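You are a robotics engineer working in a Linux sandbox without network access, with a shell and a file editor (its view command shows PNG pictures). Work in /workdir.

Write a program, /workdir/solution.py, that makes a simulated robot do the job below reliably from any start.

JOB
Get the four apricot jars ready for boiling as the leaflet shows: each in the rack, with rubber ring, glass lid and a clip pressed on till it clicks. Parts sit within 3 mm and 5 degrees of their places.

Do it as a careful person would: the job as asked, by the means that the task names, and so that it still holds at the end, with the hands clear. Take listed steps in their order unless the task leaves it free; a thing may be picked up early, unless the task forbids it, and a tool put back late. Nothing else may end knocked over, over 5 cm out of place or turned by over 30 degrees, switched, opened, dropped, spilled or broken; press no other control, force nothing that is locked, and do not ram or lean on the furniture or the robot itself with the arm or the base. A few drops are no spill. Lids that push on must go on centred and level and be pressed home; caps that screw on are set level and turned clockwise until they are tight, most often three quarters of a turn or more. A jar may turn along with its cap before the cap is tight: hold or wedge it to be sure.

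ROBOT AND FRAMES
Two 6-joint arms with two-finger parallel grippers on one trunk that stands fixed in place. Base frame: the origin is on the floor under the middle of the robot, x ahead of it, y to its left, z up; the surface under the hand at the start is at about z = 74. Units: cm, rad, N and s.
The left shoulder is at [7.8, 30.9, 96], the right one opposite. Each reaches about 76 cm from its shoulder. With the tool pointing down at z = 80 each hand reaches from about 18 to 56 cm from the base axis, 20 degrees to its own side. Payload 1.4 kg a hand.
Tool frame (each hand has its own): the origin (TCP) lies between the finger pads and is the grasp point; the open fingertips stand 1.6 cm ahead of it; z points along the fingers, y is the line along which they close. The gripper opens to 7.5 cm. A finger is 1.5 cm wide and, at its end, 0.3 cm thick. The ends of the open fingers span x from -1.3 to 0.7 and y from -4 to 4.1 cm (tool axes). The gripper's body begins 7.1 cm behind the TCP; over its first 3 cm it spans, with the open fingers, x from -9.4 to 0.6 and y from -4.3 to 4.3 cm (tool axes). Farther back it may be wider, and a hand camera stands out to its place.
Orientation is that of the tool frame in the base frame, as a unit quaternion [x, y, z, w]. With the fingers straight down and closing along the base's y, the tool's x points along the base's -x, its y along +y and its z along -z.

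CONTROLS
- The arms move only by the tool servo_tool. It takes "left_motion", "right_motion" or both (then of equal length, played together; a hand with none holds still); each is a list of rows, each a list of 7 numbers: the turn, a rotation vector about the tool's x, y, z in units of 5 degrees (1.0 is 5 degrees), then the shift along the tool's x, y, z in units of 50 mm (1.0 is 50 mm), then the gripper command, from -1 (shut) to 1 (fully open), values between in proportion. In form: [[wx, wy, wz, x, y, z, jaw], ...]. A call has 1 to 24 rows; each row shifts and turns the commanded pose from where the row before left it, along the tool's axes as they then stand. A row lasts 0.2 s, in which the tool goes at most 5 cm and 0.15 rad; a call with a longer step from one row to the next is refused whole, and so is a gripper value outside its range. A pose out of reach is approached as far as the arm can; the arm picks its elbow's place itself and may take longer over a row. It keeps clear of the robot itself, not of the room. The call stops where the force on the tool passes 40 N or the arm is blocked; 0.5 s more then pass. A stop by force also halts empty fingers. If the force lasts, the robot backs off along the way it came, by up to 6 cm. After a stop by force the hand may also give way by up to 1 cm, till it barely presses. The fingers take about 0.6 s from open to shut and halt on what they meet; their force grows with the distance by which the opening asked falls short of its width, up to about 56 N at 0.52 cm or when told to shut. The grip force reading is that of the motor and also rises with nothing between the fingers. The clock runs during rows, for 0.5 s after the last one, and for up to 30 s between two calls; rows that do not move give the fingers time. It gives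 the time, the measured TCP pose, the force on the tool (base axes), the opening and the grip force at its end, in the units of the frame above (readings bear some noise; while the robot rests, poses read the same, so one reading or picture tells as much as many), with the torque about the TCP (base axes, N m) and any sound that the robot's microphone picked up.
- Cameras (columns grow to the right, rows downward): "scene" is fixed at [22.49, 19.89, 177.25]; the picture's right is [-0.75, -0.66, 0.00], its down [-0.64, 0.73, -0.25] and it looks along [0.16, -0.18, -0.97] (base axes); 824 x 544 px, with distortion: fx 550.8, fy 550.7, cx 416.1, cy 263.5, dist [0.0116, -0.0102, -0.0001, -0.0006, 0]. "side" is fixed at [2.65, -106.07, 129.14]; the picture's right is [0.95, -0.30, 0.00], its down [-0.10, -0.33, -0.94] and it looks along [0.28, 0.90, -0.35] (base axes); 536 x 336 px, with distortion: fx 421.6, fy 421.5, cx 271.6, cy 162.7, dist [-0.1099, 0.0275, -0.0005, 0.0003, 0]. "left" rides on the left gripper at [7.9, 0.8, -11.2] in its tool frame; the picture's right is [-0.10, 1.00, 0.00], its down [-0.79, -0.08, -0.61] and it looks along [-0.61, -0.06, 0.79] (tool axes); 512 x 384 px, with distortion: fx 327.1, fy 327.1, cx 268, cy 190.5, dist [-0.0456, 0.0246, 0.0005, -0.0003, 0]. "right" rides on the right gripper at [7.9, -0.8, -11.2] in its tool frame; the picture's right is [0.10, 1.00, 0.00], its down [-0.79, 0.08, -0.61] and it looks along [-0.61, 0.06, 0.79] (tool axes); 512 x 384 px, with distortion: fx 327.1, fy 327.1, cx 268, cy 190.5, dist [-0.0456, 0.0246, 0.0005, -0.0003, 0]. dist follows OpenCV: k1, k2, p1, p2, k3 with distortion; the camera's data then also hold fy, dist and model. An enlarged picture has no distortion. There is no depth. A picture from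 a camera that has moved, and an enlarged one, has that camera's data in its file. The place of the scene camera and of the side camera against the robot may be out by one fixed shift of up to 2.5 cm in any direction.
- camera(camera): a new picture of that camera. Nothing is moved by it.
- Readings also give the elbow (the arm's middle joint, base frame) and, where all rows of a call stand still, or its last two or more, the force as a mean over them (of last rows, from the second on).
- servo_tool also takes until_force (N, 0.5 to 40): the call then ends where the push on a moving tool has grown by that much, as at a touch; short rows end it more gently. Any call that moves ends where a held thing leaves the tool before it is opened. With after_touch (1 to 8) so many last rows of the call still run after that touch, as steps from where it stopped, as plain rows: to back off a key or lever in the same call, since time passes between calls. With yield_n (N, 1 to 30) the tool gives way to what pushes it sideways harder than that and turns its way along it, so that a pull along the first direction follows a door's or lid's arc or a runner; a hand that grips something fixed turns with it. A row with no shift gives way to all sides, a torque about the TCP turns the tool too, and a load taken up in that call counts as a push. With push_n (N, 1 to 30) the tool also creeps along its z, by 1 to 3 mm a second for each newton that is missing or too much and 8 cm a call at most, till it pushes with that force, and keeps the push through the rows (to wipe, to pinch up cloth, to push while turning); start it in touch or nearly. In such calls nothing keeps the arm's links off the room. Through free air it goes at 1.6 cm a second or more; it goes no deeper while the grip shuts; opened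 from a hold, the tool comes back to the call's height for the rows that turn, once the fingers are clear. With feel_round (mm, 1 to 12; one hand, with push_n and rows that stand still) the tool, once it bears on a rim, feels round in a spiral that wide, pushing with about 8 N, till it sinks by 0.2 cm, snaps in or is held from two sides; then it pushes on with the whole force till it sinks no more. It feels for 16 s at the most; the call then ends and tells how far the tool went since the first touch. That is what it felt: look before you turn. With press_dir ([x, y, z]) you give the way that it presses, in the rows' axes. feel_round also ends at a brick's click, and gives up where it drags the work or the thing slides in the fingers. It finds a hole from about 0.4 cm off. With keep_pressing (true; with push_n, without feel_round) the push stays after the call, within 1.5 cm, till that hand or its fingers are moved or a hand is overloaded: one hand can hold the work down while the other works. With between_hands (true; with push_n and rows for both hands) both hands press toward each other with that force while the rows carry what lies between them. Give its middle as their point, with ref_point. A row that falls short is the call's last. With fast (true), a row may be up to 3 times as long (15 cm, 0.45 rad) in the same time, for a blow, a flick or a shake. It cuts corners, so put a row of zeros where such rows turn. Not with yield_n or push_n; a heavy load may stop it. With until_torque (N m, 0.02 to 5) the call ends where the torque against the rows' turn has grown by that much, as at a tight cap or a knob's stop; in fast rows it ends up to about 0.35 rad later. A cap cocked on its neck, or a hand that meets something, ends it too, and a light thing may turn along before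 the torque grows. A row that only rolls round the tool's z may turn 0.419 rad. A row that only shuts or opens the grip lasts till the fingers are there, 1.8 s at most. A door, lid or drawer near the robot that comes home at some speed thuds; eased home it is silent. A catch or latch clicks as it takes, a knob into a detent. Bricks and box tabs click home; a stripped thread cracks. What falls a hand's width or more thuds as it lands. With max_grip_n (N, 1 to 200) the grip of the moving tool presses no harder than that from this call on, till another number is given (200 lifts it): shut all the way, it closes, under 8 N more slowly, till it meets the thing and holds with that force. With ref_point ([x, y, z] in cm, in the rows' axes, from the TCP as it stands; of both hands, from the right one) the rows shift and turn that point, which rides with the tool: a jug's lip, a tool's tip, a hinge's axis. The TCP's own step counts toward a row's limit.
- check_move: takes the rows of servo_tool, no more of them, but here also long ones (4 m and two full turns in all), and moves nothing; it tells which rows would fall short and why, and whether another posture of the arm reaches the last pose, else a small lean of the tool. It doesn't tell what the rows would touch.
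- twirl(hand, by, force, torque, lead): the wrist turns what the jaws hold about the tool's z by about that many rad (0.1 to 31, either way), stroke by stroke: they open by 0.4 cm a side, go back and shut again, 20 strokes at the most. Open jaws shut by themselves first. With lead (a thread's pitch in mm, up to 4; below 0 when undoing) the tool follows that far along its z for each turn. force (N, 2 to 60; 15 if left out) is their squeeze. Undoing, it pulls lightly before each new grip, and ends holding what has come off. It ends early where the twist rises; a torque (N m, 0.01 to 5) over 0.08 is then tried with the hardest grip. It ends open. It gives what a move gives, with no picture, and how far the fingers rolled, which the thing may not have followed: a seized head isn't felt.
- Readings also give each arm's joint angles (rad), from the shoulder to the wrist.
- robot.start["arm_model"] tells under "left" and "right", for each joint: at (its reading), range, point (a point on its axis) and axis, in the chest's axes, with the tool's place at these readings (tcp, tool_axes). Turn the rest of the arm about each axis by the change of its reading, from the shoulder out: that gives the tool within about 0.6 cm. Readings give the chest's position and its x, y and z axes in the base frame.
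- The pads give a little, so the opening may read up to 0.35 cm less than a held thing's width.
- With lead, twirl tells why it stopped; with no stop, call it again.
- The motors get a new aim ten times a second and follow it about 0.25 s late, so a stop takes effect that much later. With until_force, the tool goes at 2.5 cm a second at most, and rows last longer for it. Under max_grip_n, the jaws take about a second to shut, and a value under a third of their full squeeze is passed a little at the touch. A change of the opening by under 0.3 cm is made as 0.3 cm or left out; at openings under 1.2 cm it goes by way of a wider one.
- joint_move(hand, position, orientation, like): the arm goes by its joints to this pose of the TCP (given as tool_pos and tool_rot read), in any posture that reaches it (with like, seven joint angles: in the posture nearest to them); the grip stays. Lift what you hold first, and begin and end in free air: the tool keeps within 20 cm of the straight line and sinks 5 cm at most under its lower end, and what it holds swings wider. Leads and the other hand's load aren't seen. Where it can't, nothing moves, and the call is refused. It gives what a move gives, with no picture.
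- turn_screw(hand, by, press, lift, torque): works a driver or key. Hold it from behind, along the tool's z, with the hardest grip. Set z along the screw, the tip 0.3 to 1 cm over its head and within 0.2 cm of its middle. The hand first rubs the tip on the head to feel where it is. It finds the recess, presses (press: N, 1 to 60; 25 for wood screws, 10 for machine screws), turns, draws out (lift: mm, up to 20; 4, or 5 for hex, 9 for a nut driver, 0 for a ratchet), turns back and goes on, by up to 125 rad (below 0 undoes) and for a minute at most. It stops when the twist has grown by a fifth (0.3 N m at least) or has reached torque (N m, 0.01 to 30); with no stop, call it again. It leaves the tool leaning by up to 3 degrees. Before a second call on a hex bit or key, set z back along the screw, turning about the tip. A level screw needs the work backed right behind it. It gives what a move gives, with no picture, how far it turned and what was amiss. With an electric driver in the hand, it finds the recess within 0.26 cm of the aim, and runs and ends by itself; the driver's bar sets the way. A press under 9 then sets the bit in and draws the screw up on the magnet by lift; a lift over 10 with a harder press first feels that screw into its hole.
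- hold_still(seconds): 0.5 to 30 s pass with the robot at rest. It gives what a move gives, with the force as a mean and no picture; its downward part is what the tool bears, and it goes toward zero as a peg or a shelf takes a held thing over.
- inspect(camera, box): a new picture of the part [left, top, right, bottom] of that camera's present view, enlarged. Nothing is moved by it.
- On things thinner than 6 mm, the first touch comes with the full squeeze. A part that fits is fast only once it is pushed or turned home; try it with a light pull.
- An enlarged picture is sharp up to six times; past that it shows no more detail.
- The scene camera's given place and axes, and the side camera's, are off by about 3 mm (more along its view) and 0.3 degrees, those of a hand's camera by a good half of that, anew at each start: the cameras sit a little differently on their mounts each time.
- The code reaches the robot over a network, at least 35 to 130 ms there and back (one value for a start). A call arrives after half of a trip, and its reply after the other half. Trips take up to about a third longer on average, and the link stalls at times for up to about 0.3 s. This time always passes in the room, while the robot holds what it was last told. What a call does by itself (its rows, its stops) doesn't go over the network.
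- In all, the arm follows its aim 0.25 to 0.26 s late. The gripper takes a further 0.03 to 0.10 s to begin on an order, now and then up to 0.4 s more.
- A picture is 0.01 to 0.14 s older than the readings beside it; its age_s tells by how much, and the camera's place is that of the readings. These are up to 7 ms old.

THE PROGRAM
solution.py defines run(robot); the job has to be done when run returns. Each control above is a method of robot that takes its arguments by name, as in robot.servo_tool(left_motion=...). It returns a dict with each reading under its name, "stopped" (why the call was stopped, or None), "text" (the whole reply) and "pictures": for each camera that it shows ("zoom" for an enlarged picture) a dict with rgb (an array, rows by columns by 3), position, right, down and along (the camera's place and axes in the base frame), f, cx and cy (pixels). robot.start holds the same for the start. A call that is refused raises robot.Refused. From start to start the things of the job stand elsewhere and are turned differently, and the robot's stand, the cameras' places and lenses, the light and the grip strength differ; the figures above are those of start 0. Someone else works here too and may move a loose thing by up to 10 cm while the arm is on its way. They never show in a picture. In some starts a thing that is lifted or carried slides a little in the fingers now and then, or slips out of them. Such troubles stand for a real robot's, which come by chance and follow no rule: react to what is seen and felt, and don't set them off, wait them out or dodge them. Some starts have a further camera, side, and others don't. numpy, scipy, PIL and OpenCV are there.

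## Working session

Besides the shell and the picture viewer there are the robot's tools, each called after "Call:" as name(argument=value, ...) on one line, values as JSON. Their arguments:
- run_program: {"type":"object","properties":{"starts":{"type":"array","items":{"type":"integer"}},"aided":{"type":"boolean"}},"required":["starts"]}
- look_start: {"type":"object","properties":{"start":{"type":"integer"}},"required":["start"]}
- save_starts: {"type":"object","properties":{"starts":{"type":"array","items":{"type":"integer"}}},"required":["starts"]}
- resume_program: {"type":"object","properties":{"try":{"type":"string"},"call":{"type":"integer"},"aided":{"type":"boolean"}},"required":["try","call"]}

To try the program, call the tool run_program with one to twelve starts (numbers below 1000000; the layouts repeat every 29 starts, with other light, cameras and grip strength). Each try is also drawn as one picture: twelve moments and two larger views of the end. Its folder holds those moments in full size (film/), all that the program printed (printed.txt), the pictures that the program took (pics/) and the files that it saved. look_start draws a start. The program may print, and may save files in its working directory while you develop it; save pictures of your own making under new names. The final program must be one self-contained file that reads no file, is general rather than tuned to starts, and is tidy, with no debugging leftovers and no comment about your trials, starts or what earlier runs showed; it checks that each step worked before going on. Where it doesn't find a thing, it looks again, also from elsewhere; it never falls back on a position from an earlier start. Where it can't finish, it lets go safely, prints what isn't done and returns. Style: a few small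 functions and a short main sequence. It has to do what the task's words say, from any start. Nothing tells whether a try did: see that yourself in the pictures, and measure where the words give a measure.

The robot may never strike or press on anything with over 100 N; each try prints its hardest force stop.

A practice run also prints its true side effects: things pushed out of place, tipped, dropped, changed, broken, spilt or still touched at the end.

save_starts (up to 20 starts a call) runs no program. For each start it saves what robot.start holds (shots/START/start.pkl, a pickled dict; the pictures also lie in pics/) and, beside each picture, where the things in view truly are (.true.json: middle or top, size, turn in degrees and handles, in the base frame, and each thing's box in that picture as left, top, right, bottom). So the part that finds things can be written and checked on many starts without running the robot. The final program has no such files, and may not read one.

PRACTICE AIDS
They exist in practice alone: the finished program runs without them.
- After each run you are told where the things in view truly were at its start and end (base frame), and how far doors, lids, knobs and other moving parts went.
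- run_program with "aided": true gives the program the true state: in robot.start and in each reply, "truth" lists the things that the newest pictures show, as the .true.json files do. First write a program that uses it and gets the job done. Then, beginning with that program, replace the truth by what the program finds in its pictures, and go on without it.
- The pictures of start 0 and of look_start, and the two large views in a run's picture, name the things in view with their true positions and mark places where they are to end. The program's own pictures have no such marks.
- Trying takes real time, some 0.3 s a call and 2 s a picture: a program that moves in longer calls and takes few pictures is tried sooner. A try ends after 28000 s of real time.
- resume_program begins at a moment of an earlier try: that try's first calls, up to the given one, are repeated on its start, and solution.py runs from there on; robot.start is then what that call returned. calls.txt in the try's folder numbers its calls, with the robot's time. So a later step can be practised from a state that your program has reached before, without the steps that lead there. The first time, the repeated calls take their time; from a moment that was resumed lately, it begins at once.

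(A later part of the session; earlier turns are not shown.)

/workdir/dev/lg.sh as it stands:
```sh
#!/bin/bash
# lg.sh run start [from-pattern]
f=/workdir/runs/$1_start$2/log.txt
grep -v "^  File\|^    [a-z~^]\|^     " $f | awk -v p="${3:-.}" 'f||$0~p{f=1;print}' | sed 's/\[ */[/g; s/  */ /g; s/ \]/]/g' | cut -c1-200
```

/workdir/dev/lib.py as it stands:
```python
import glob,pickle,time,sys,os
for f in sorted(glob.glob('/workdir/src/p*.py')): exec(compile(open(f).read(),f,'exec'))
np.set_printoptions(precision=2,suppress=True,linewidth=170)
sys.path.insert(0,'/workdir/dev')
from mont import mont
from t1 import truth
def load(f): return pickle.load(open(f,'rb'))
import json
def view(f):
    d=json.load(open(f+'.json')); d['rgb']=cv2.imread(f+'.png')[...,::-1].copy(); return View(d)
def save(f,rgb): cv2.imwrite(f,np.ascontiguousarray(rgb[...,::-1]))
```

```bash
cd /workdir; cat dev/dry.py dev/dryall.sh; cat dev/t2.py; dev/lg.sh 039 1 | cut -c1-200 | head -150
```

```text
# ideal-arm dry run of the whole job
import lib, builtins
from lib import *
G=lib.__dict__
out=[]
def P(*a): out.append(' '.join(str(x) for x in a))
def lean_of(T): return 'yaw %.0f lean %.0f'%(wrap(heading(T[:3,1])-np.pi/2)/DEG,np.arccos(-T[2,2])/DEG)
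class Rob: pass
def make(i,seed=0):
    rng=np.random.default_rng(100*seed+i)
    rb=Rob(); rb.start=load(f'shots/{i}/start.pkl'); r=Room(rb); T=truth(i)
    f='/workdir/tmp/fix%d.pkl'%i
    rk=[t for t in T if 'rack' in t['name']][0]; r.rack=pose(rot(Z*rk['yaw']*DEG),(*rk['centre'][:2],PLATE))
    if not os.path.exists(f):
        w=View(rb.start['pictures']['scene']); jr=[t for t in json.load(open(f'shots/{i}/pics/000_scene.true.json'))['things'] if t['name'].split()[-1] in ('ring','lid')]
        fit_=least_squares(lambda x:(View(w.picture,shift(x)@w.given).project(np.array([t['centre'] for t in jr]))-np.array([np.reshape(t['box'],(2,2)).mean(0) for t in jr])).ravel(),np.zeros(3))
        w.T=shift(fit_.x)@w.given; w.white=white_of(w,r.rack)
        pickle.dump((find_mats(w),find_leaflet(w,r.rack)),open(f,'wb'))
    r.mats,r.leaflet=load(f)
    fix={6:(65.5,2,-2),14:(63.7,-9,-5),23:(59.7,0,-2),24:(57.7,1,0)}.get(i)
    if fix: r.leaflet=apply(pose(rot(Z*fix[2]*DEG),(fix[0],r.rack[1,3]+fix[1],TABLE)),[(0.45*z,y,z) for z in np.arange(0,30,1.8) for y in np.arange(-22,23,1.8)])
    for t in T:
        k=t['name'].split()[-1]
        if k=='rack': continue
        R=rot(Z*t['yaw']*DEG)
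        if k=='clip': R=rot(Z*np.pi*rng.integers(2))@R@rot(X*t['tilt']*DEG)
        elif t['tilt']>45: R=R@rot(X*t['tilt']*DEG*rng.choice([-1,1]))
        elif t['tilt']>3:
            c=np.array(t['centre']); m=min(r.mats,key=lambda m:norm(m[0][:3,3]-c)); q=(c-m[0][:3,3])@m[0][:3,:2]; ax=np.argmax(np.abs(q)-m[1]); o=m[0][:3,ax]*np.sign(q[ax]); R=rot(np.cross(Z,o)*t['tilt']*DEG)
        r.things.append(Thing(k,resting(k,R,np.r_[t['centre'][:2],t['foot_top_z'][0]]),1.0))
    while r.missing('clip'):
        c=r.loose('clip')[0].middle+np.r_[rng.uniform(-5,25),rng.uniform(-10,10),0]; c[2]=r.floor(c)
        th=Thing('clip',resting('clip',rot(Z*rng.uniform(0,7))@rot(X*np.pi/2),c),1.0)
        if cKDTree(r.obstacles()).query(th.points)[0].min()>3 and c[0]<60 and c[1]>-38 and np.ptp(r.floor(th.points))==0: r.things.append(th)
    r.pegs=[t.points for t in r.loose('ring')]
    for a in (r.left,r.right): a.u=a.solve(PARK[a.side]); a.unsure=False
    return r
N=collections.Counter()
def follow(s,path,**k):
    N['rows']+=len(path); N['calls']+=1+len(path)//24
    if len(path): s.u=np.array(path[-1])
    return False
def jaws(s,w,force=200,rows=1): N['calls']+=1; s.asked=w; s.width=w if w else s.want
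Arm.follow=follow; Arm.jaws=jaws; Arm.resync=lambda s: None; Arm.send=lambda s,*a,**k: False
_th=G['take_hold']
def take_hold(room,arm,thing,grip): arm.want=np.mean(grip.widths); _th(room,arm,thing,grip)
G['take_hold']=take_hold
def locate(arm,kind,T,*a,**k):
    N['calls']+=1; v=View(arm.wide.picture,arm.T@arm.mount); s=v.inside(v.project(Thing(kind,T).points)).mean()
    if s<0.7 and kind!='jar' or s<0.3: P('   poor view',sys._getframe(1).f_code.co_name,kind,'%.2f'%s)
    return Thing(kind,T,1.0)
G['locate']=locate; G['check_load']=lambda arm: N.update(['calls']); G['press']=lambda *a: True
G['sight_rack']=lambda room,arm,*a,**k: (arm.T@arm.mount,None); Room.survey=lambda s: None
_pl=G['plan']
def plan(room,k,h):
    m=_pl(room,k,h); N['moves']+=1
    if V: P(k,h,m.arm.side,m.thing.middle.round(0),'t%.0f'%(m.thing.tilt/DEG),lean_of(m.thing.T@m.grip.T),'r%.1f'%m.rating,*(() if m.goal is None else ('to',m.goal[:3,3].round(0),lean_of(m.goal@m.grip.T))))
    return m
G['plan']=plan
_ph=G['plan_meeting']
def plan_meeting(room,g):
    T=_ph(room,g)
    if V: P('    HO',T[:3,3].round(0),lean_of(T),'take',lean_of(T@room.right.load.T@g.T),'%.2f'%np.arccos(-g.T[2,2]))
    return T
G['plan_meeting']=plan_meeting
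V=os.environ.get('V')
def job(i,seed=0):
    N.clear(); r=make(i,seed); t0=time.time()
    while open_steps(r) and N['moves']<40:
        k,h=open_steps(r)[0]; n=len(open_steps(r))
        try: advance(r,k,h)
        except Trouble as e:
            import traceback; tb=[f.name for f in traceback.extract_tb(sys.exc_info()[2])][2:]
            P('  !',k,h,e,'/'.join(tb),[t.middle.round(0) for t in r.loose(k)] if 'taken' in str(e) else '')
            for o in (r.scene,r.left,r.right): o.robot=None
            pickle.dump(r,open('/workdir/tmp/fail%d_%s.pkl'%(i,k),'wb'))
            th=r.left.load or r.right.load
            if th: r.things.append(th)
            else: th=r.loose(k)[0]
            r.settle(th,h)
            for a in (r.left,r.right): a.u=a.solve(PARK[a.side]); a.load=None
    builtins.print('--',i,dict(N),'%.0fs'%(time.time()-t0),*['\n'+o for o in out],flush=True); out.clear()
if __name__=='__main__':
    for i in [int(a) for a in sys.argv[1:]]: job(i,int(os.environ.get('SEED',0)))
#!/bin/bash
L=${@:-$(seq 0 28)}
echo $L | tr ' ' '\n' | xargs -P2 -n3 /workdir/dev/py dev/dry.py 2>&1 | sed 's/\[ */[/g; s/  */ /g; s/ \]/]/g; s/array//g' | cut -c1-220
from lib import *
for i in range(29):
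    T=truth(i); s=''
    for k in ('rack','jar','ring','lid','clip'):
        L=[t for t in T if t['name'].split()[-1]==k]
        if k=='rack': s+='rack (%.0f,%.0f) y%d |'%(*L[0]['centre'][:2],L[0]['yaw']); continue
        if k=='ring': s+=' R x%.0f-%.0f y%.0f |'%(min(t['centre'][0] for t in L),max(t['centre'][0] for t in L),np.mean([t['centre'][1] for t in L])); continue
        s+=' '+k[0].upper()+' '.join('%.0f,%.0f%s'%(*t['centre'][:2],('t%d'%t['tilt']) if (k!='clip' and t['tilt']>2) or (k=='clip' and abs(t['tilt']-90)>3) else '') for t in L)+' |'
    print(i,s)
 7 rack [47.92 18.91 74.9] 92.3 [-0.28 0.71 0.]
 23 SURVEY [('jar', 4, 0), ('ring', 4, 0), ('lid', 4, 0), ('clip', 4, 0)]
 24 fingers left 0.79 [0.32 -0.11 -0.19]
 26 cal left [41. 22. 95.] [-0.29 0.71 0.07] [-0.97 -1.55 -0.39] fit [0.]
 28 cal left [19. 11. 95.] [-0.21 0.1 -0.05] [-0.19 -0.4 0.35] fit [0.6 0.5]
 31 cal left [26. 40. 95.] [-0.06 -0.07 0.19] [-0.68 -0.41 0.54] fit [1.3 1.1 0.7]
 33 cal left [34. 22. 88.] [0. 0. 0.02] [0.13 0.22 0.14] fit [1.2 1.5 0.8 1.6]
 35 cal left [27. -2. 88.] [0.14 0.09 -0.24] [0.01 -0.4 -0.14] fit [2.4 1.6 0.5 1.9 2.2]
 38 cal left [41. 48. 88.] [0.32 -0.19 0.08] [-0.4 -0.12 0.4] fit [2.7 1.3 0.9 1.9 3.2 1.9]
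 40 cal left [29. 30. 95.] [-0.11 -0.02 0.02] [0.08 0.24 -0.04] fit [2.4 1.6 0.9 2. 3.4 2.2 1.5]
 43 fingers right 0.81 [0.24 -0.04 -0.3]
 46 cal right [38. 9. 94.] [-0.01 0.53 -0.39] [2.85 0.57 -2.22] fit [0.1]
 48 cal right [33. -7. 88.] [-0.13 0.21 0.08] [-0.19 -0.16 -0.32] fit [0.4 0.4]
 50 cal right [48. -11. 88.] [0.09 0.1 0.41] [0.24 -0.47 0.06] fit [1.4 1.3 1.7]
 52 cal right [19. 11. 94.] [-0.14 -0.07 -0.76] [0.39 0.06 -0.44] fit [1.9 1.4 5.5 5.1]
 54 cal right [38. 9. 88.] [-0.03 -0.05 -0.01] [-0.06 0.2 -0.34] fit [2.6 0.9 5.7 5.3 2.7]
 56 cal right [48. 5. 88.] [-0.02 -0.1 0.04] [-0.14 0.44 0.17] fit [2.7 1.2 5.8 5.6 3. 3.]
 58 cal right [22. 4. 95.] [-0.11 0.1 -0.31] [-0.14 0.03 -0.32] fit [3.5 2.5 6.1 5.2 3. 3.3 3.4]
 60 PLAN jar 0 left [57. 39.4 79.2] tilt 1 yaw 14 lean 21 r9.8 to [53.1 14.1 74.9] yaw -13 lean 20 t 99 cpu 14
 63 see approach jar s0.60 d [-0.11 0.31 0.12] r1 tilt 1.1 err [0. 0.2 -0.13] T 0 
 71 lowered miss [0.03 0.05 0.23] [0.5 -0.2 0.] F [-2.0, -0.3, -0.5]
 72 hold left 5.61 miss [0.01 0.07 0.22]
 76 load jar #0 s0.46 (0.46) w5.61 d [-0.14 -0.01 -0.12] r [1. -0. 2.] tilt 2.3 err [0.23 -0.03 0.08] T 1
 78 seat d [0.17 -0.05 0.1]
 80 load jar #0 s0.44 (0.44) w5.61 d [0.01 0.02 -0.03] r [1. -0. 2.] tilt 3.0 err [0.14 -0.02 0.12] T 2
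 90 lowered miss [-0.07 0. -0.25] [-0.7 0.5 -0.] F [-1.8, 0.1, -1.2]
 93 see install jar s0.51 d [0.04 0.02 -0.08] r1 tilt 0.6 err [0.15 0.07 0.02] T 0 
 93 DONE jar true off [0.01 -0.1 -0.] tilt 0 yaw 
 93 PLAN jar 2 left [41.3 39.4 79.6] tilt 0 yaw 18 lean 20 r9.8 to [52.7 24.1 74.9] yaw -13 lean 20 t 145 cpu 16
 96 see approach jar s0.52 d [0.03 0.33 -0.27] r1 tilt 1.2 err [0.05 0.24 -0.11] T 0 
 100 lowered miss [0.03 0.05 0.1] [1.2 -0.6 -0.2] F [-2.2, -0.4, 1.2]
 101 hold left 5.64 miss [-0.02 0.04 0.09]
 104 load jar #0 s0.44 (0.44) w5.64 d [-0.11 0.01 -0.06] r [1. -0. 2.] tilt 2.2 err [0.11 0.03 0.06] T 1
 106 seat d [0.14 0.03 0.]
 108 load jar #0 s0.44 (0.44) w5.64 d [0. -0.01 -0.03] r [-0. -0. -2.] tilt 3.3 err [0.08 -0.03 0.05] T 2
 117 lowered miss [-0.05 -0.01 -0.32] [0.5 0.4 0.3] F [-1.5, 1.3, -1.4]
 120 see install jar s0.51 d [0.06 0.08 -0.05] r4 tilt 0.8 err [0.14 -0.02 -0.05] T 0 
 120 DONE jar true off [0. 0.11 -0.] tilt 0 yaw 
 120 PLAN jar 1 left [49.2 39.4 79.3] tilt 0 yaw 20 lean 20 r9.7 to [43.1 13.7 74.9] yaw -28 lean 20 t 184 cpu 18
 123 see approach jar s0.57 d [-0. 0.36 0.09] r1 tilt 1.3 err [0.07 0.25 -0.07] T 0 
 133 lowered miss [0.02 -0.01 0.03] [0.1 -0.4 0.2] F [-0.8, -0.4, 0.8]
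 134 hold left 5.64 miss [0.12 0.01 0.04]
 137 load jar #0 s0.47 (0.47) w5.64 d [-0.01 -0.04 -0.06] r [-0. -0. -3.] tilt 2.7 err [0.11 -0.11 -0.04] T 2
 138 seat d [0.14 -0.11 0.03]
 150 lowered miss [-0.04 0.07 -0.25] [0. 0.3 -0.2] F [0.4, 0.4, -2.7]
 153 see install jar s0.44 d [0.06 -0.08 -0.09] r3 tilt 0.9 err [0.07 -0.13 -0.06] T 0 
 153 DONE jar true off [0.1 -0.01 -0.] tilt 0 yaw 
 153 PLAN jar 3 left [27.4 39.8 78.9] tilt 9 yaw -256 lean 20 r9.4 to [42.7 23.7 74.9] yaw -13 lean 20 t 225 cpu 20
 157 see approach jar s0.57 d [0.1 0.46 0.04] r3 tilt 12.0 err [-0.29 0.39 -0.19] T 13 
 164 lowered miss [-0.03 0.02 0.1] [1.2 0.2 -0.] F [-0.8, -0.4, 0.1]
 165 hold left 5.61 miss [-0.04 0. 0.09]
 169 load jar #0 s0.41 (0.41) w5.61 d [0.03 -0.01 -0.01] r [0. -0. 1.] tilt 3.2 err [0.15 -0.03 -0.12] T 2
 170 seat d [0.07 0.01 -0.03]
 179 lowered miss [-0.2 0.02 -0.16] [-0.1 0.6 -0.1] F [-0.2, 0.6, -0.4]
 182 see install jar s0.39 d [0.13 0.05 -0.05] r1 tilt 0.7 err [0.05 0.04 -0.08] T 0 
 182 DONE jar true off [0.09 0. -0.] tilt 0 yaw 
 182 PLAN ring 0 left [49.1 49.2 75.9] tilt 0 yaw 12 lean 20 r9.7 to [53.1 14.1 82.6] yaw -21 lean 20 t 269 cpu 23
 185 see approach ring s0.69 d [-0.06 0.24 0.08] r1 tilt 0.7 err [-0.03 0.23 0.05] T 0 
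 193 lowered miss [-0. -0.03 0.12] [1.4 0.5 -0.1] F [1.2, 0.4, 0.3]
 200 see open_gap ring s0.63 d [0.09 -0.35 0.06] r1 tilt 0.8 err [0.06 0.28 0.11] T 0 
 207 lowered miss [-0.07 -0.01 -0.27] [1.6 0.7 0.1] F [-1.2, -0.1, -0.5]
 208 hold left 0.4 miss [0.06 -0.1 -0.43]
 211 load ring #0 s0.53 (0.53) w0.40 d [0.06 -0.05 0.01] r [1. 1. 0.] tilt 3.3 err [-0.07 0.07 -0.06] T 3
 212 see true_seat jar s0.64 d [0.1 -0.09 0.] r1 tilt 0.6 err [0.06 0.02 0.] T 0 
 212 seat d [0.03 -0.06 0.]
 214 lowered miss [-0.05 0.04 -0.13] [0.2 0. 0.] F [-1.7, 0.4, 0.8]
 217 see install ring s0.59 d [0.1 0.02 0.04] r1 tilt 0.5 err [0.02 -0.03 0.1] T 0 
 217 DONE ring true off [0.1 0.1 3.4] tilt 0 yaw 
 217 PLAN ring 2 left [56.9 49.2 75.9] tilt 1 yaw 12 lean 20 r9.7 to [52.7 24.1 82.6] yaw -16 lean 20 t 313 cpu 25
 220 see approach ring s0.64 d [0.08 0.03 0.09] r1 tilt 0.8 err [-0. 0.19 0.09] T 0 
 224 lowered miss [0.01 -0.01 -0.15] [1.3 -0.2 0.] F [-0.4, -0.1, -0.1]
 231 see open_gap ring s0.66 d [0.02 -0.4 -0.01] r3 tilt 0.8 err [-0.08 0.19 0.08] T 0 
 239 lowered miss [0.09 0.04 -0.18] [1.9 0.1 0.1] F [1.7, -0.3, -0.3]
 240 hold left 0.53 miss [-0.08 -0.09 -0.2]
 243 load ring #0 s0.61 (0.61) w0.53 d [-0.26 -0.1 -0.01] r [-0. -1. -0.] tilt 5.0 err [-0.08 0.11 -0.05] T 5
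 244 see true_seat jar s0.64 d [0.09 0.17 -0.14] r1 tilt 0.6 err [0.05 0.07 -0.14] T 0 
 244 seat d [0.01 0.17 -0.14]
 254 lowered miss [-0.06 0.02 -0.23] [-1.1 1.2 0.] F [1.6, -0.3, 0.0]
 257 see install ring s0.62 d [0.05 0.01 0.07] r1 tilt 0.4 err [0.05 0.08 -0.01] T 0 
 257 DONE ring true off [0. -0.1 3.4] tilt 0 yaw 
 257 PLAN ring 1 left [41.4 49.2 75.8] tilt 1 yaw 12 lean 21 r9.7 to [43.1 13.7 82.6] yaw -25 lean 20 t 360 cpu 27
 260 see approach ring s0.69 d [0.11 0.03 0.06] r2 tilt 0.6 err [0.04 0.24 0.01] T 0 
 268 lowered miss [-0.01 0.09 -0.14] [1.1 1.1 0.1] F [-1.3, 0.5, -0.9]
 275 see open_gap ring s0.65 d [0.13 -0.5 0.04] r1 tilt 0.7 err [0.07 0.24 0.06] T 0 
 282 lowered miss [0.04 0.06 -0.08] [1.3 0.2 0.] F [-0.4, 0.6, -0.2]
 283 hold left 0.49 miss [-0.12 -0.1 -0.12]
 286 load ring #0 s0.46 (0.46) w0.53 d [-0.26 -0.1 0.08] r [-1. -1. -2.] tilt 5.7 err [-0.08 -0.03 -0.16] T 5
 287 see true_seat jar s0.50 d [0.16 -0.09 -0.12] r3 tilt 0.5 err [0.02 -0.07 -0.12] T 0 
 287 seat d [0.09 -0.06 -0.13]
 295 lowered miss [-0.05 0.05 -0.18] [0.1 1.2 0.] F [0.1, -0.6, -0.1]
 298 see install ring s0.51 d [-0.02 0.14 0.1] r1 tilt 0.3 err [-0.03 -0.01 0.03] T 0 
 298 DONE ring true off [0. 0. 3.4] tilt 0 yaw 
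 298 PLAN ring 3 left [33.5 49.2 76.5] tilt 2 yaw 12 lean 19 r9.6 to [42.7 23.7 82.6] yaw -6 lean 20 t 408 cpu 28
 301 see approach ring s0.72 d [0. -0.25 -0.63] r3 tilt 0.6 err [-0.03 0.22 -0.04] T 0 
 310 lowered miss [0.01 0.01 -0.07] [3.3 -2.2 0.1] F [0.0, -0.7, 0.0]
 317 see open_gap ring s0.55 d [0.05 0.44 0.09] r2 tilt 0.6 err [0.02 0.35 0.06] T 0 
 323 lowered miss [0.02 0.02 -0.04] [-0.9 0. -0.1] F [-1.4, -0.7, 4.0]
 324 hold left 0.53 miss [-0.01 0.04 -0.]
 327 load ring #0 s0.38 (0.38) w0.53 d [-0.14 0.09 0.1] r [0. -0. -0.] tilt 6.0 err [-0.04 0.06 -0.18] T 6
 328 see true_seat jar s0.46 d [0.2 0.11 -0.21] r2 tilt 0.8 err [0.06 0.07 -0.22] T 0 
 328 seat d [0.1 0.04 -0.22]
 335 lowered miss [0.01 0.05 -0.2] [0.9 0.9 0.1] F [-3.0, 0.4, 3.8]
 338 see install ring s0.46 d [-0.05 0. 0.09] r3 tilt 0.2 err [-0.04 0.04 -0.08] T 0 
 338 DONE ring true off [0. 0. 3.4] tilt 0 yaw 
 338 PLAN lid 0 left [41.1 0.1 75.4] tilt 2 yaw -42 lean 18 r9.5 to [53.1 14.1 83.3] yaw -13 lean 20 t 455 cpu 32
 341 see approach lid s0.36 d [0.23 -0.42 -0.02] r5 tilt 1.6 err [0.12 -0.42 -0.18] T 0 
 350 lowered miss [0.05 -0.03 -0.27] [-0.9 0.4 -0.] F [-1.5, -0.4, 0.3]
 351 hold left 5.71 miss [-0.43 0.19 -0.38]
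 354 load lid #0 s0.40 (0.40) w5.71 d [-0.11 -0.02 -0.13] r [-1. 1. -0.] tilt 3.6 err [0.08 -0.03 -0.18] T 4
 355 see true_seat ring s0.57 d [0.12 -0.01 -0.08] r3 tilt 0.6 err [0.02 -0.01 -0.03] T 0 
 355 seat d [0.12 -0.01 -0.08]
 361 lowered miss [0.03 0.03 0.09] [-1.3 -0.5 0.] F [-1.2, -0.7, -1.0]
 365 see install lid s0.42 d [-0. 0.07 -0.05] r1 tilt 0.5 err [0.21 0.05 -0.13] T 0 
 365 DONE lid true off [-0.1 0. 4.2] tilt 0 yaw 
 365 PLAN lid 2 left [30.9 4.6 74.7] tilt 10 yaw -58 lean 30 r9.4 to [52.7 24.1 83.3] yaw -13 lean 20 t 492 cpu 36
 368 see approach lid s0.43 d [0.12 -0.44 0.36] r2 tilt 12.1 err [0.12 -0.53 -0.18] T 11 
 378 lowered miss [0.11 -0.06 0.04] [-1.1 -0.8 0.] F [-0.2, 0.4, -0.5]
 379 hold left 5.68 miss [0.1 -0.05 0.03]
 382 load lid #0 s0.40 (0.40) w5.68 d [-0.05 -0.02 -0.15] r [-1. 1. -2.] tilt 4.0 err [0.14 -0.06 -0.26] T 4
 383 see true_seat ring s0.57 d [0.06 0.15 -0.14] r4 tilt 0.3 err [0.05 0.04 -0.09] T 0 
 383 seat d [0.06 0.15 -0.14]
 390 lowered miss [-0. 0.02 -0.04] [-0.1 0.2 0.3] F [-2.1, 0.5, 1.1]
 393 see install lid s0.40 d [-0.02 -0.09 -0.12] r3 tilt 0.7 err [0.14 -0.05 -0.26] T 0 
 393 DONE lid true off [0. 0.1 4.2] tilt 0 yaw 
 393 PLAN lid 1 left [48.9 0.1 75.4] tilt 2 yaw 28 lean 26 r8.8 to [43.1 13.7 83.3] yaw -28 lean 26 t 529 cpu 39
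 396 see approach lid s0.27 d [0.39 -0.02 0.02] r4 tilt 1.1 err [0.27 -0.01 -0.11] T 0 
 402 lowered miss [-0.05 -0.01 -0.3] [-0.4 0.1 -0.1] F [-2.0, 1.3, 1.5]
 403 hold left 5.68 miss [-0.16 0.12 -0.32]
 406 load lid #0 s0.37 (0.37) w5.68 d [-0.02 -0.02 -0.09] r [-0. 0. -0.] tilt 5.6 err [0.22 -0.13 -0.19] T 5
 407 see true_seat ring s0.54 d [0.11 0.06 0.04] r0 tilt 0.1 err [0.01 -0.03 0.09] T 0 
 407 seat d [0.11 0.06 0.04]
 414 lowered miss [-0.11 0.06 0.08] [-1.3 0.8 -0.3] F [1.1, -0.9, -0.8]
 418 see install lid s0.35 d [0.05 0.09 -0.22] r3 tilt 0.9 err [0.16 -0.04 -0.18] T 0 
 418 DONE lid true off [-0.1 0.1 4.2] tilt 0 yaw 
 418 PLAN lid 3 left [58.2 -0.1 75.4] tilt 1 yaw 1 lean 40 r8.6 to [42.7 23.7 83.3] yaw -13 lean 40 t 563 cpu 41
 421 see approach lid s0.40 d [0.48 -0.1 -0.04] r3 tilt 1.7 err [0.37 -0.09 -0.15] T 0 
 433 lowered miss [-0.33 0. -0.42] [-0.3 -0.4 -0.1] F [1.5, -1.7, 2.4]
 434 hold left 5.68 miss [-0.31 -0.28 -0.41]
 437 load lid #0 s0.24 (0.24) w5.68 d [0.05 0. -0.36] r [-2. 1. -0.] tilt 5.5 err [0.19 -0.08 -0.19] T 6
 438 see true_seat ring s0.30 d [0.23 -0.03 -0.13] r4 tilt 2.8 err [0.14 -0.03 -0.08] T 0 
 438 seat d [0.23 -0.03 -0.13]
 445 lowered miss [0.03 0.04 0.12] [0.3 -0.1 -0.1] F [-1.3, -0.3, 0.0]
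 449 see install lid s0.29 d [-0.24 0.01 -0.17] r1 tilt 1.2 err [0.1 -0.02 -0.31] T 0 
 449 DONE lid true off [-0.1 0. 4.2] tilt 0 yaw 
 449 PLAN clip 0 right [47. -8.1 75.5] tilt 90 yaw -253 lean 16 r4.5 t 602 cpu 42
 455 see approach clip s0.55 d [-0.21 0.3 -0.41] r2 tilt 90.2 
 455 grounded [0.08 -0.25 0.31]
 466 lowered miss [0.11 0.06 -0.04] [1.5 0.5 -0.] F [-0.2, 0.5, -0.3]
 467 hold right 0.76 miss [0.11 0.06 -0.05]
 469 load clip #0 s0.48 (0.48) w0.76 d [-0.18 -0.36 -0.02] r [-0. 0. -0.] tilt 91.5
```

```bash
cd /workdir; dev/lg.sh 039 2 "PLAN clip" | cut -c1-170 | head -150
```

```text
 613 PLAN clip 0 right [37.1 -21.1 76.5] tilt 1 yaw 3 lean 32 r9.4 to [48.9 4.3 84.] yaw 1 lean 32 t 839 cpu 71
 616 see approach clip s0.63 d [-0.01 0.06 0.38] r3 tilt 1.7 err [0.07 -0.06 -0.09] T 0 
 616 grounded [0. 0. 0.]
 621 lowered miss [-0.01 0.04 -0.07] [-3.5 -0.6 -0.] F [-1.4, 0.3, 2.0]
 622 hold right 6.59 miss [-0.07 0.02 -0.08]
 625 load clip #0 s0.36 (0.36) w6.58 d [-0.32 0.04 -0.21] r [2. -0. -0.] tilt 5.2 err [0.22 0.01 -0.02] T 5
 626 see true_seat lid s0.46 d [0.35 0.26 -0.24] r4 tilt 3.1 err [0.42 0.03 -0.24] T 0 
 626 seat d [0.35 0.26 -0.24]
 629 lowered miss [0.01 0.01 -0.15] [1. -0. -0.1] F [-1.2, -2.1, 1.0]
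 631 bear 5 [0.03 -0.03 -0.04] [1.2, 1.9, 5.0]
 632 bear 8 [0.02 -0.02 -0.13] [2.2, 2.0, 10.2]
 633 bear 11 [-0.04 0.02 -0.26] [1.5, 1.1, 11.4]
 634 bear 14 [-0.14 0.02 -0.39] [1.1, 0.9, 13.1]
 635 bear 17 [-0.31 0.07 -0.55] [0.2, 0.6, 15.5]
 636 bear 20 [-0.31 -0.03 -0.69] [-0.2, 0.1, 18.8]
 637 bear 23 [-0.46 -0.12 -0.97] [-0.6, -0.1, 21.9]
 638 bear 26 [-0.62 -0.02 -1.15] [-0.4, -1.0, 23.8]
 639 STOP stopped in row 3 (right hand): the arm was blocked; the commanded pose is now the measured one
 639 bear 29 [0.07 -0.01 -0.14] [-1.1, 0.4, 6.0]
 640 bear 0 [0.1 -0.01 -0.08] [-2.6, -2.7, 2.2]
 640 TROUBLE/PRINT a clip did not snap on
 643 load clip #0 s0.41 (0.41) w6.58 d [-0.05 0.01 -0.1] r [0. 1. 0.] tilt 1.1 err [0.14 0.09 0.34] T 0
 651 rack [43.84 9.22 74.9] 90.7 [-0.57 0.91 0.]
 652 id clip False s0.16 [48.88 5.52 82.85] tilt 111
 656 SURVEY [('jar', 0, 0), ('ring', 0, 0), ('lid', 0, 0), ('clip', 4, 0)]
 656 PLAN clip 0 right [37.5 -21.4 76.6] tilt 2 yaw 3 lean 26 r9.9 to [48.9 4.3 84.] yaw 1 lean 26 t 895 cpu 76
 659 see approach clip s0.64 d [0.01 0.06 0.17] r3 tilt 1.7 err [0.15 -0.11 -0.25] T 0 
 659 grounded [0. 0. 0.]
 669 lowered miss [0.09 0.04 -0.22] [-3.3 -1.1 -0.1] F [-0.9, -0.4, 0.1]
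 670 hold right 6.59 miss [0.04 0.03 -0.23]
 673 load clip #0 s0.41 (0.41) w6.59 d [-0.31 0.05 -0.3] r [2. 0. -1.] tilt 4.0 err [0.24 0.04 -0.09] T 4
 674 see true_seat lid s0.62 d [0.21 0.19 -0.22] r3 tilt 0.3 err [0.28 0.06 -0.22] T 0 
 674 seat d [0.21 0.19 -0.22]
 685 lowered miss [0. -0.1 -0.46] [3.3 1.1 0.] F [1.9, 1.8, 2.9]
 687 bear 5 [-0.08 -0.02 -0.09] [2.3, 0.8, 5.3]
 688 bear 8 [-0.17 -0.05 -0.28] [1.3, 2.9, 8.1]
 689 bear 11 [-0.22 -0.04 -0.4] [2.3, 3.0, 12.9]
 690 bear 14 [-0.32 -0.11 -0.61] [-2.1, -2.1, 13.7]
 691 SOUND heard: snap
 691 bear 17 [-0.42 0. -0.83] [-1.7, -1.4, 16.3]
 692 bear 10 [-0.05 0.05 -0.22] [-0.5, -0.5, 2.6]
 695 see install clip s0.49 d [0.04 -0. 0.53] r2 tilt 2.4 err [0.25 0.05 0.24] T 0 
 695 DONE clip true off [0. 0. 4.1] tilt 0 yaw -89.0
 695 PLAN clip 2 right [42.2 -21.4 75.4] tilt 89 yaw -85 lean 12 r4.4 t 948 cpu 77
 699 see approach clip s0.51 d [-0.39 -0.31 -0.37] r3 tilt 90.9 
 699 grounded [-0.05 0.25 0.39]
 704 lowered miss [0.02 -0.03 0.09] [-2.5 0.8 0.] F [-1.1, 1.1, 1.0]
 705 hold right 0.77 miss [0.02 -0.03 0.12]
 707 load clip #0 s0.44 (0.44) w0.77 d [-0.04 -0.35 0.02] r [0. 1. -0.] tilt 88.3
 707 handover [38.75 -2.05 99.64] yaw -1 lean 76 take lean 0.52
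 709 load clip #0 s0.49 (0.49) w0.77 d [0.02 -0.01 -0.06] r [0. 1. 0.] tilt 16.2
 713 see hand_over clip s0.43 d [-0.13 -0.29 0.32] r1 tilt 17.2 
 719 see hand_over clip s0.40 d [0.03 0.02 0.12] r2 tilt 16.7 
 730 lowered miss [0.25 0.23 0.05] [-8.8 8. 0.2] F [-0.8, -0.1, -1.0]
 731 hold left 6.82 miss [0.07 0.25 -0.01]
 736 load clip #0 s0.39 (0.39) w6.82 d [-0.01 0.14 -0.22] r [7. 1. -6.] tilt 11.6
 737 see true_seat lid s0.51 d [-0.08 0.03 -0.25] r3 tilt 0.3 err [0.17 -0.01 -0.25] T 0 
 737 seat d [-0.08 0.03 -0.25]
 747 lowered miss [-0.01 -0.01 -0.44] [-2.6 1.4 -0.1] F [-1.1, 0.8, -0.9]
 749 bear 5 [-0.02 -0.03 0.] [-0.8, 1.6, 3.0]
 750 bear 8 [-0.08 -0.08 -0.07] [-0.9, 1.1, 4.5]
 751 bear 11 [-0.14 -0.07 -0.17] [0.7, -0.3, 8.1]
 752 bear 14 [-0.15 -0.04 -0.26] [1.7, -0.1, 11.9]
 753 bear 17 [-0.22 -0.04 -0.31] [1.4, 1.3, 13.0]
 754 bear 20 [-0.22 -0.07 -0.4] [0.5, 0.7, 18.0]
 755 SOUND heard: snap
 755 bear 23 [-0.24 -0.12 -0.51] [2.2, 0.8, 20.0]
 756 bear 14 [0.02 -0.2 -0.03] [-1.0, 1.7, -3.1]
 759 see install clip s0.56 d [0.3 0.13 0.24] r2 tilt 2.1 
 759 PLAN clip 1 right [48.8 -26.5 74.7] tilt 79 yaw -17 lean 18 r4.6 t 1046 cpu 79
 764 see approach clip s0.68 d [-0.29 0.07 0.22] r2 tilt 80.4 err [-0.07 -0.19 -0.47] T 79 
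 764 grounded [-0.17 0.01 0.23]
 771 lowered miss [-0.04 -0. 0.05] [-1.8 -1.2 0.] F [-1.1, -0.4, 0.8]
 772 hold right 0.78 miss [-0.12 -0.08 -0.01]
 774 load clip #0 s0.55 (0.55) w0.78 d [-0.3 -0.35 -0.18] r [-1. -1. 0.] tilt 77.6 err [0.04 -0.07 0.02] T 76
 774 handover [38.86 -1.94 99.61] yaw 15 lean 75 take lean 0.34
 776 load clip #0 s0.49 (0.49) w0.78 d [-0. -0.01 -0.01] r [-0. 0. -0.] tilt 15.5 err [0.12 0.19 -0.13] T 15
 780 see hand_over clip s0.46 d [-0.23 -0.38 0.02] r2 tilt 16.8 err [-0.01 -0.32 -0.1] T 15 
 784 see hand_over clip s0.48 d [-0. -0. 0.05] r0 tilt 16.8 err [0.09 -0.31 -0.04] T 15 
 789 lowered miss [0.01 0.06 -0.22] [-0.5 0.8 -0.] F [-0.6, 0.3, -1.0]
 790 hold left 6.54 miss [0.03 0.09 -0.23]
 795 load clip #0 s0.47 (0.47) w6.54 d [0.01 0.01 -0.09] r [-1. 0. -1.] tilt 6.3 err [0.19 -0.07 -0.18] T 7
 796 see true_seat lid s0.34 d [0.06 0.05 -0.32] r1 tilt 0.2 err [0.22 -0. -0.32] T 0 
 796 seat d [0.06 0.05 -0.32]
 805 lowered miss [-0.03 0. -0.34] [-0.6 0.6 -0.1] F [-0.8, 0.8, -0.2]
 807 bear 5 [-0.1 -0.1 0.05] [0.2, 0.2, 2.6]
 808 bear 8 [-0.1 -0.05 -0.] [1.3, -0.7, 4.9]
 809 bear 11 [-0.2 -0.09 -0.07] [0.1, -0.6, 7.1]
 810 bear 14 [-0.21 -0.06 -0.12] [-0.2, 0.6, 10.1]
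 811 bear 17 [-0.26 -0.04 -0.2] [0.9, -0.4, 13.3]
 812 SOUND heard: snap
 812 bear 20 [-0.26 0.01 -0.33] [-0.2, -0.2, 15.6]
 813 bear 12 [-0.06 -0.02 -0.02] [-1.6, 0.9, -0.8]
 816 see install clip s0.42 d [0.18 -0.07 0.13] r2 tilt 1.3 err [0.32 -0.18 -0.25] T 0 
 816 DONE clip true off [0. 0. 4.1] tilt 0 yaw -90.0
 816 PLAN clip 3 right [31.7 -27.6 74.5] tilt 96 yaw -120 lean 18 r2.7 t 1137 cpu 82
 821 see approach clip s0.45 d [-0.79 0.16 0.64] r3 tilt 98.2 err [-0.67 -0.02 -0.29] T 97 
 821 grounded [0.01 0.01 0.02]
 826 lowered miss [0.01 -0.06 -0.14] [-1. -0.4 0.2] F [-0.7, 0.2, -1.0]
 828 TROUBLE/PRINT the fingers missed a clip
 833 rack [43.84 9.21 74.9] 90.7 [-0.57 0.91 0.]
 834 SURVEY [('jar', 0, 0), ('ring', 0, 0), ('lid', 0, 0), ('clip', 1, 0)]
 834 PLAN clip 3 right [31.6 -27.7 74.8] tilt 167 yaw -34 lean 34 r7.6 to [32. -20.2 75.8] yaw 90 lean 42 t 1167 cpu 84
 837 see approach clip s0.55 d [-0.57 0.2 -0.14] r4 tilt 169.7 err [-0.38 0.03 -0.84] T 168 
 837 grounded [-0.06 -0.11 0.63]
 845 lowered miss [0.06 -0.03 -0.37] [-3.7 0.4 0.4] F [0.4, -1.0, 3.5]
 847 TROUBLE/PRINT the fingers missed a clip
 847 END t 1189 cpu 85 wall 2175
 847 END t 1189 cpu 85 wall 2175
```

```bash
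cd /workdir; dev/lg.sh 039 6 "PLAN clip" | cut -c1-170 | head -130
```

```text
 476 PLAN clip 0 right [35.5 -13.7 75.5] tilt 90 yaw 39 lean 16 r4.9 t 653 cpu 47
 479 see approach clip s0.43 d [-0.06 0.01 -0.34] r3 tilt 89.1 err [-0.05 0.03 -0.5] T 90 
 479 grounded [-0.25 -0.22 0.38]
 488 lowered miss [0.04 0.02 0.06] [-0.4 0.7 -0.1] F [0.3, 1.5, -0.8]
 489 hold right 0.76 miss [0.08 0. 0.05]
 491 load clip #0 s0.45 (0.45) w0.76 d [-0.16 -0.35 0.22] r [1. 1. 0.] tilt 90.5 err [-0.1 0.06 -0.12] T 90
 491 handover [32.5 -10.28 93.68] yaw 2 lean 77 take lean 0.34
 494 load clip #0 s0.36 (0.36) w0.76 d [-0.04 -0. 0.04] r [-1. -1. 0.] tilt 15.1 err [0.16 0.21 -0.55] T 14
 499 see hand_over clip s0.46 d [0.03 -0.66 0.63] r1 tilt 15.0 err [0.21 -0.45 0.19] T 14 
 503 see hand_over clip s0.50 d [-0. -0.01 -0.03] r1 tilt 15.6 err [0.2 -0.47 0.16] T 14 
 508 lowered miss [-0.03 0.02 -0.25] [-0.5 0.6 -0.1] F [-1.4, 2.0, -0.7]
 509 hold left 6.54 miss [0.07 0.04 -0.16]
 515 load clip #0 s0.42 (0.42) w6.54 d [-0.02 0.01 0.04] r [2. -0. -0.] tilt 6.9 err [0.36 0.11 -0.04] T 6
 516 see true_seat lid s0.47 d [0.04 0.17 -0.15] r2 tilt 0.5 err [0.24 0.13 -0.15] T 0 
 516 seat d [0.04 0.17 -0.15]
 524 lowered miss [0.34 0.04 -0.09] [0.7 -0.5 0.1] F [-1.7, 0.6, -0.3]
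 526 bear 5 [-0.08 -0.02 0.01] [-2.7, 2.0, 3.2]
 527 bear 8 [-0.11 -0.01 -0.02] [-2.5, 1.7, 5.3]
 528 bear 11 [-0.13 -0.03 -0.07] [-1.8, 0.6, 8.8]
 529 bear 14 [-0.18 -0.02 -0.11] [0.1, 0.4, 11.3]
 530 bear 17 [-0.21 0.01 -0.19] [0.6, -1.5, 14.3]
 531 bear 20 [-0.18 0.04 -0.24] [-2.1, 1.5, 17.0]
 532 bear 23 [-0.22 0.03 -0.29] [-1.6, 1.8, 19.4]
 533 bear 26 [-0.31 0.07 -0.41] [-1.1, 0.4, 23.1]
 534 bear 29 [-0.39 0.15 -0.53] [-1.2, 1.4, 25.6]
 535 bear 32 [-0.52 0.14 -0.98] [-2.0, 2.1, 28.3]
 536 bear 19 [0.09 -0.12 -0.15] [-1.4, 0.8, 0.0]
 536 TROUBLE/PRINT a clip did not snap on
 539 load clip #0 s0.42 (0.42) w6.54 d [-0.03 -0. -0.2] r [-1. -0. 0.] tilt 1.4 err [0.36 -0.04 0.03] T 2
 547 rack [44.99 13.43 74.9] 96.0 [-0.51 -0.37 0.]
 548 id clip False s0.17 [49.26 11.88 83.21] tilt 64
 552 id clip True s0.70 [42.01 -6.67 75.87] tilt 130 err [0.07 -0.04 -0.16] 0
 552 SURVEY [('jar', 0, 0), ('ring', 0, 0), ('lid', 0, 0), ('clip', 4, 0)]
 552 PLAN clip 0 right [26.1 -16.1 75.4] tilt 90 yaw -46 lean 3 r8.0 to [39.5 -15.7 75.6] yaw -267 lean 3 t 764 cpu 54
 555 see approach clip s0.54 d [-0.37 -0.29 -0.67] r1 tilt 89.5 err [-0.36 -0.24 -0.85] T 90 
 555 grounded [-0.29 0.25 0.74]
 565 lowered miss [-0.08 -0.09 -0.15] [0.8 0.1 0.] F [-0.7, -0.9, -0.4]
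 567 TROUBLE/PRINT the fingers missed a clip
 572 rack [45. 13.43 74.9] 96.0 [-0.51 -0.37 0.]
 573 id clip False s0.17 [49.26 11.89 83.25] tilt 64
 577 id clip True s0.71 [42.31 -6.3 75.98] tilt 130 err [0.37 0.33 -0.05] 0
 577 SURVEY [('jar', 0, 0), ('ring', 0, 0), ('lid', 0, 0), ('clip', 4, 0)]
 577 PLAN clip 0 left [28.7 -14.7 76.8] tilt 4 yaw 3 lean 16 r8.6 to [50.5 9. 84.] yaw 6 lean 14 t 798 cpu 58
 581 see approach clip s0.74 d [1.13 0.66 -1.56] r180 tilt 178.3 
 581 grounded [0. 0. 0.]
 581 PLAN clip 0 right [29.8 -14.1 75.8] tilt 178 yaw 2 lean 18 r9.0 to [38.2 -14.4 75.8] yaw 30 lean 48 t 813 cpu 59
 586 see approach clip s0.65 d [-1.06 0.07 -0.52] r2 tilt 178.9 
 586 grounded [-0.06 -0.02 0.42]
 589 lowered miss [0. 0.04 0.01] [0.4 -0.3 -0.2] F [-0.8, -0.2, 1.4]
 590 hold right 6.52 miss [-0.08 0.03 0.13]
 593 load clip #0 s0.57 (0.57) w6.52 d [-0.17 0.03 0.11] r [0. 1. 0.] tilt 110.8 err [0.22 0.23 -0.33] T 110
 601 lowered miss [0.08 0.08 0.12] [2. -1.3 0.2] F [0.0, -0.4, -1.7]
 603 PLAN clip 0 right [38. -14.5 75.6] tilt 90 yaw -60 lean 14 r4.9 t 853 cpu 60
 607 see approach clip s0.47 d [-1.21 -1.08 -0.68] r1 tilt 90.8 err [-0.39 -0.4 -0.66] T 90 
 607 grounded [-0.16 0.29 0.5]
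 612 lowered miss [0.06 0.01 0.] [0.3 -0.3 0.] F [0.1, -1.3, 0.6]
 613 hold right 0.76 miss [0.05 0.01 0.]
 615 load clip #0 s0.41 (0.41) w0.76 d [-0.13 -0.36 0.27] r [1. 0. 0.] tilt 90.1 err [-0.15 -0.21 -0.16] T 89
 615 handover [32.58 -2.37 93.72] yaw 1 lean 76 take lean 0.34
 617 load clip #0 s0.38 (0.38) w0.75 d [0.05 -0. 0.17] r [-1. 0. -0.] tilt 15.1 err [0.1 0.23 -0.49] T 15
 621 see hand_over clip s0.50 d [0.1 -0.49 0.56] r2 tilt 15.5 err [0.13 -0.37 -0.04] T 15 
 627 see hand_over clip s0.51 d [0.04 -0.02 0.06] r1 tilt 16.2 err [0.15 -0.4 0.03] T 15 
 636 lowered miss [-0.03 -0. 0.18] [-0.2 -0.5 0.] F [1.0, 0.2, -0.3]
 637 hold left 6.56 miss [-0.05 0.01 0.18]
 644 load clip #0 s0.41 (0.41) w6.57 d [-0.07 -0.04 -0.15] r [-0. 1. 0.] tilt 4.3 err [0.33 0.08 -0.02] T 3
 645 see true_seat lid s0.44 d [0.13 0.28 -0.18] r3 tilt 0.6 err [0.34 0.13 -0.18] T 0 
 645 seat d [0.13 0.28 -0.18]
 657 lowered miss [-0.1 0.08 -0.31] [-0.4 0.1 -0.] F [-1.6, -0.5, -0.5]
 659 bear 5 [-0.11 -0.03 -0.] [-2.8, 0.8, 2.9]
 660 bear 8 [-0.18 -0.07 -0.02] [-0.8, 0.4, 5.9]
 661 bear 11 [-0.18 -0.03 -0.07] [-1.3, -0.1, 7.8]
 662 bear 14 [-0.2 -0.02 -0.12] [-3.5, 1.0, 11.5]
 663 SOUND heard: snap
 663 bear 17 [-0.22 -0.02 -0.23] [-2.4, 1.3, 15.3]
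 664 bear 10 [0.03 -0.1 -0.08] [-3.1, 0.0, 0.5]
 667 see install clip s0.44 d [0.26 -0.14 0.23] r2 tilt 2.2 err [0.43 -0.02 -0.02] T 0 
 667 DONE clip true off [0. 0. 4.1] tilt 0 yaw 96.0
 667 PLAN clip 2 right [36.6 -22.5 75.] tilt 113 yaw 74 lean 26 r8.5 to [37.9 -15.7 75.6] yaw -66 lean 3 t 945 cpu 62
 673 see approach clip s0.43 d [-0.22 0.24 -0.54] r3 tilt 109.8 err [-0.15 0.31 -0.8] T 113 
 673 grounded [-0.14 -0.66 0.75]
 676 lowered miss [-0.02 -0.04 0.02] [-2.9 -1. 0.2] F [-2.1, -0.2, 1.5]
 677 hold right 6.56 miss [-0.05 -0.06 0.01]
 681 load clip #0 s0.53 (0.53) w6.56 d [-0.21 -0.01 0.64] r [2. -0. 0.] tilt 91.4 err [-0.3 -0.06 -0.55] T 93
 689 lowered miss [-0.16 -0.1 -0.01] [1.1 -0.9 -0.] F [0.8, 0.6, -0.4]
 691 PLAN clip 2 right [38. -16. 75.6] tilt 90 yaw 44 lean 14 r4.8 t 989 cpu 64
 694 see approach clip s0.46 d [0.68 0.38 -0.42] r3 tilt 89.5 err [0.15 0.11 -0.43] T 90 
 694 grounded [-0.16 -0.15 0.25]
 701 lowered miss [0.02 -0.03 -0.12] [-0.6 0.2 -0.1] F [-0.2, -0.4, -0.1]
 702 hold right 0.77 miss [0.01 -0.02 -0.13]
 704 load clip #0 s0.48 (0.48) w0.76 d [0.06 -0.36 0.13] r [1. 1. 0.] tilt 91.0 err [0.04 0.07 -0.1] T 90
 704 handover [33.16 -2.43 99.72] yaw 17 lean 77 take lean 0.43
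 707 load clip #0 s0.49 (0.49) w0.76 d [-0. -0.01 -0.01] r [-0. 0. 0.] tilt 15.2 err [0.15 0.28 -0.19] T 15
 711 see hand_over clip s0.42 d [-0.06 -0.56 0.22] r1 tilt 15.9 err [0.2 -0.29 -0.07] T 15 
 718 see hand_over clip s0.49 d [-0.17 -0.04 0.01] r1 tilt 16.5 err [0.14 -0.33 -0.06] T 14 
 725 lowered miss [0.04 0.01 -0.08] [-2.3 0.7 0.1] F [-0.1, 0.2, -0.9]
 726 hold left 6.57 miss [-0. -0.01 -0.06]
 731 load clip #0 s0.43 (0.43) w6.57 d [-0.02 0.02 -0.08] r [2. 1. -1.] tilt 6.9 err [0.17 0.19 -0.11] T 6
 732 see true_seat lid s0.47 d [0.07 0.39 -0.27] r5 tilt 0.3 err [0.12 0.19 -0.27] T 0 
 732 seat d [0.07 0.39 -0.27]
 740 lowered miss [-0.15 0.08 -0.32] [0.3 -0.2 -0.] F [1.8, -0.6, 0.6]
 742 bear 5 [-0.04 -0.05 -0.01] [0.2, -0.9, 2.3]
 743 bear 8 [-0.08 -0.05 -0.03] [0.0, 0.6, 4.3]
 744 bear 11 [-0.17 -0.05 -0.09] [1.4, 0.1, 8.2]
 745 bear 14 [-0.21 -0.09 -0.14] [-0.1, -0.4, 10.9]
 746 bear 17 [-0.22 -0.09 -0.18] [-0.6, -0.3, 13.1]
 747 SOUND heard: snap
 747 bear 20 [-0.24 -0.05 -0.32] [-0.8, -0.2, 15.7]
 748 bear 12 [-0.01 -0.05 -0.2] [-1.2, -0.6, -0.1]
 751 see install clip s0.52 d [0.09 -0.27 0.2] r1 tilt 1.4 err [0.23 0.02 -0.14] T 0 
 751 DONE clip true off [0. 0. 4.1] tilt 0 yaw -84.0
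 751 PLAN clip 1 right [52. -23. 74.9] tilt 106 yaw -263 lean 19 r8.5 to [37.9 -15.7 75.6] yaw -66 lean 3 t 1078 cpu 66
 756 see approach clip s0.38 d [-0.3 0.23 -0.58] r3 tilt 102.9 
 756 grounded [0.1 -0.53 0.76]
 764 lowered miss [-0.04 -0.02 -0.08] [-2.5 -1.3 0.1] F [0.7, -0.2, 0.1]
 765 hold right 6.54 miss [-0.01 -0.03 -0.08]
 769 load clip #0 s0.49 (0.49) w6.54 d [-0.4 0.02 0.51] r [2. -1. 0.] tilt 91.6
 772 lowered miss [0.04 -0.03 0.06] [0.2 -1.7 -0.1] F [-0.8, -0.6, 0.0]
 774 PLAN clip 1 right [38. -16. 75.6] tilt 90 yaw 24 lean 14 r5.2 t 1123 cpu 67
 777 see approach clip s0.47 d [0.54 0.28 -0.4] r1 tilt 89.9 
 777 grounded [-0.16 -0.08 0.21]
 787 lowered miss [-0.01 0. 0.05] [0.3 -0.6 0.] F [-1.7, 0.1, -0.5]
 788 hold right 0.76 miss [0.15 0.05 0.03]
 790 load clip #0 s0.45 (0.45) w0.76 d [0.08 -0.35 0.03] r [1. 1. 0.] tilt 91.0
 790 handover [32.69 -2.18 93.65] yaw 2 lean 77 take lean 0.34
 793 load clip #0 s0.37 (0.37) w0.76 d [-0.01 -0. 0.01] r [-1. 0. -0.] tilt 15.1
 798 see hand_over clip s0.53 d [-0.11 -0.73 0.25] r1 tilt 15.1 
 801 see hand_over clip s0.51 d [-0.07 0.1 -0.08] r1 tilt 15.0 
 805 lowered miss [-0.03 0. 0.39] [-0.5 -1.4 0.2] F [-1.0, 1.1, -0.2]
 806 hold left 6.58 miss [-0.08 0.01 0.4]
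 812 load clip #0 s0.39 (0.39) w6.58 d [-0.05 -0.06 -0.07] r [-0. -1. 1.] tilt 6.7
```

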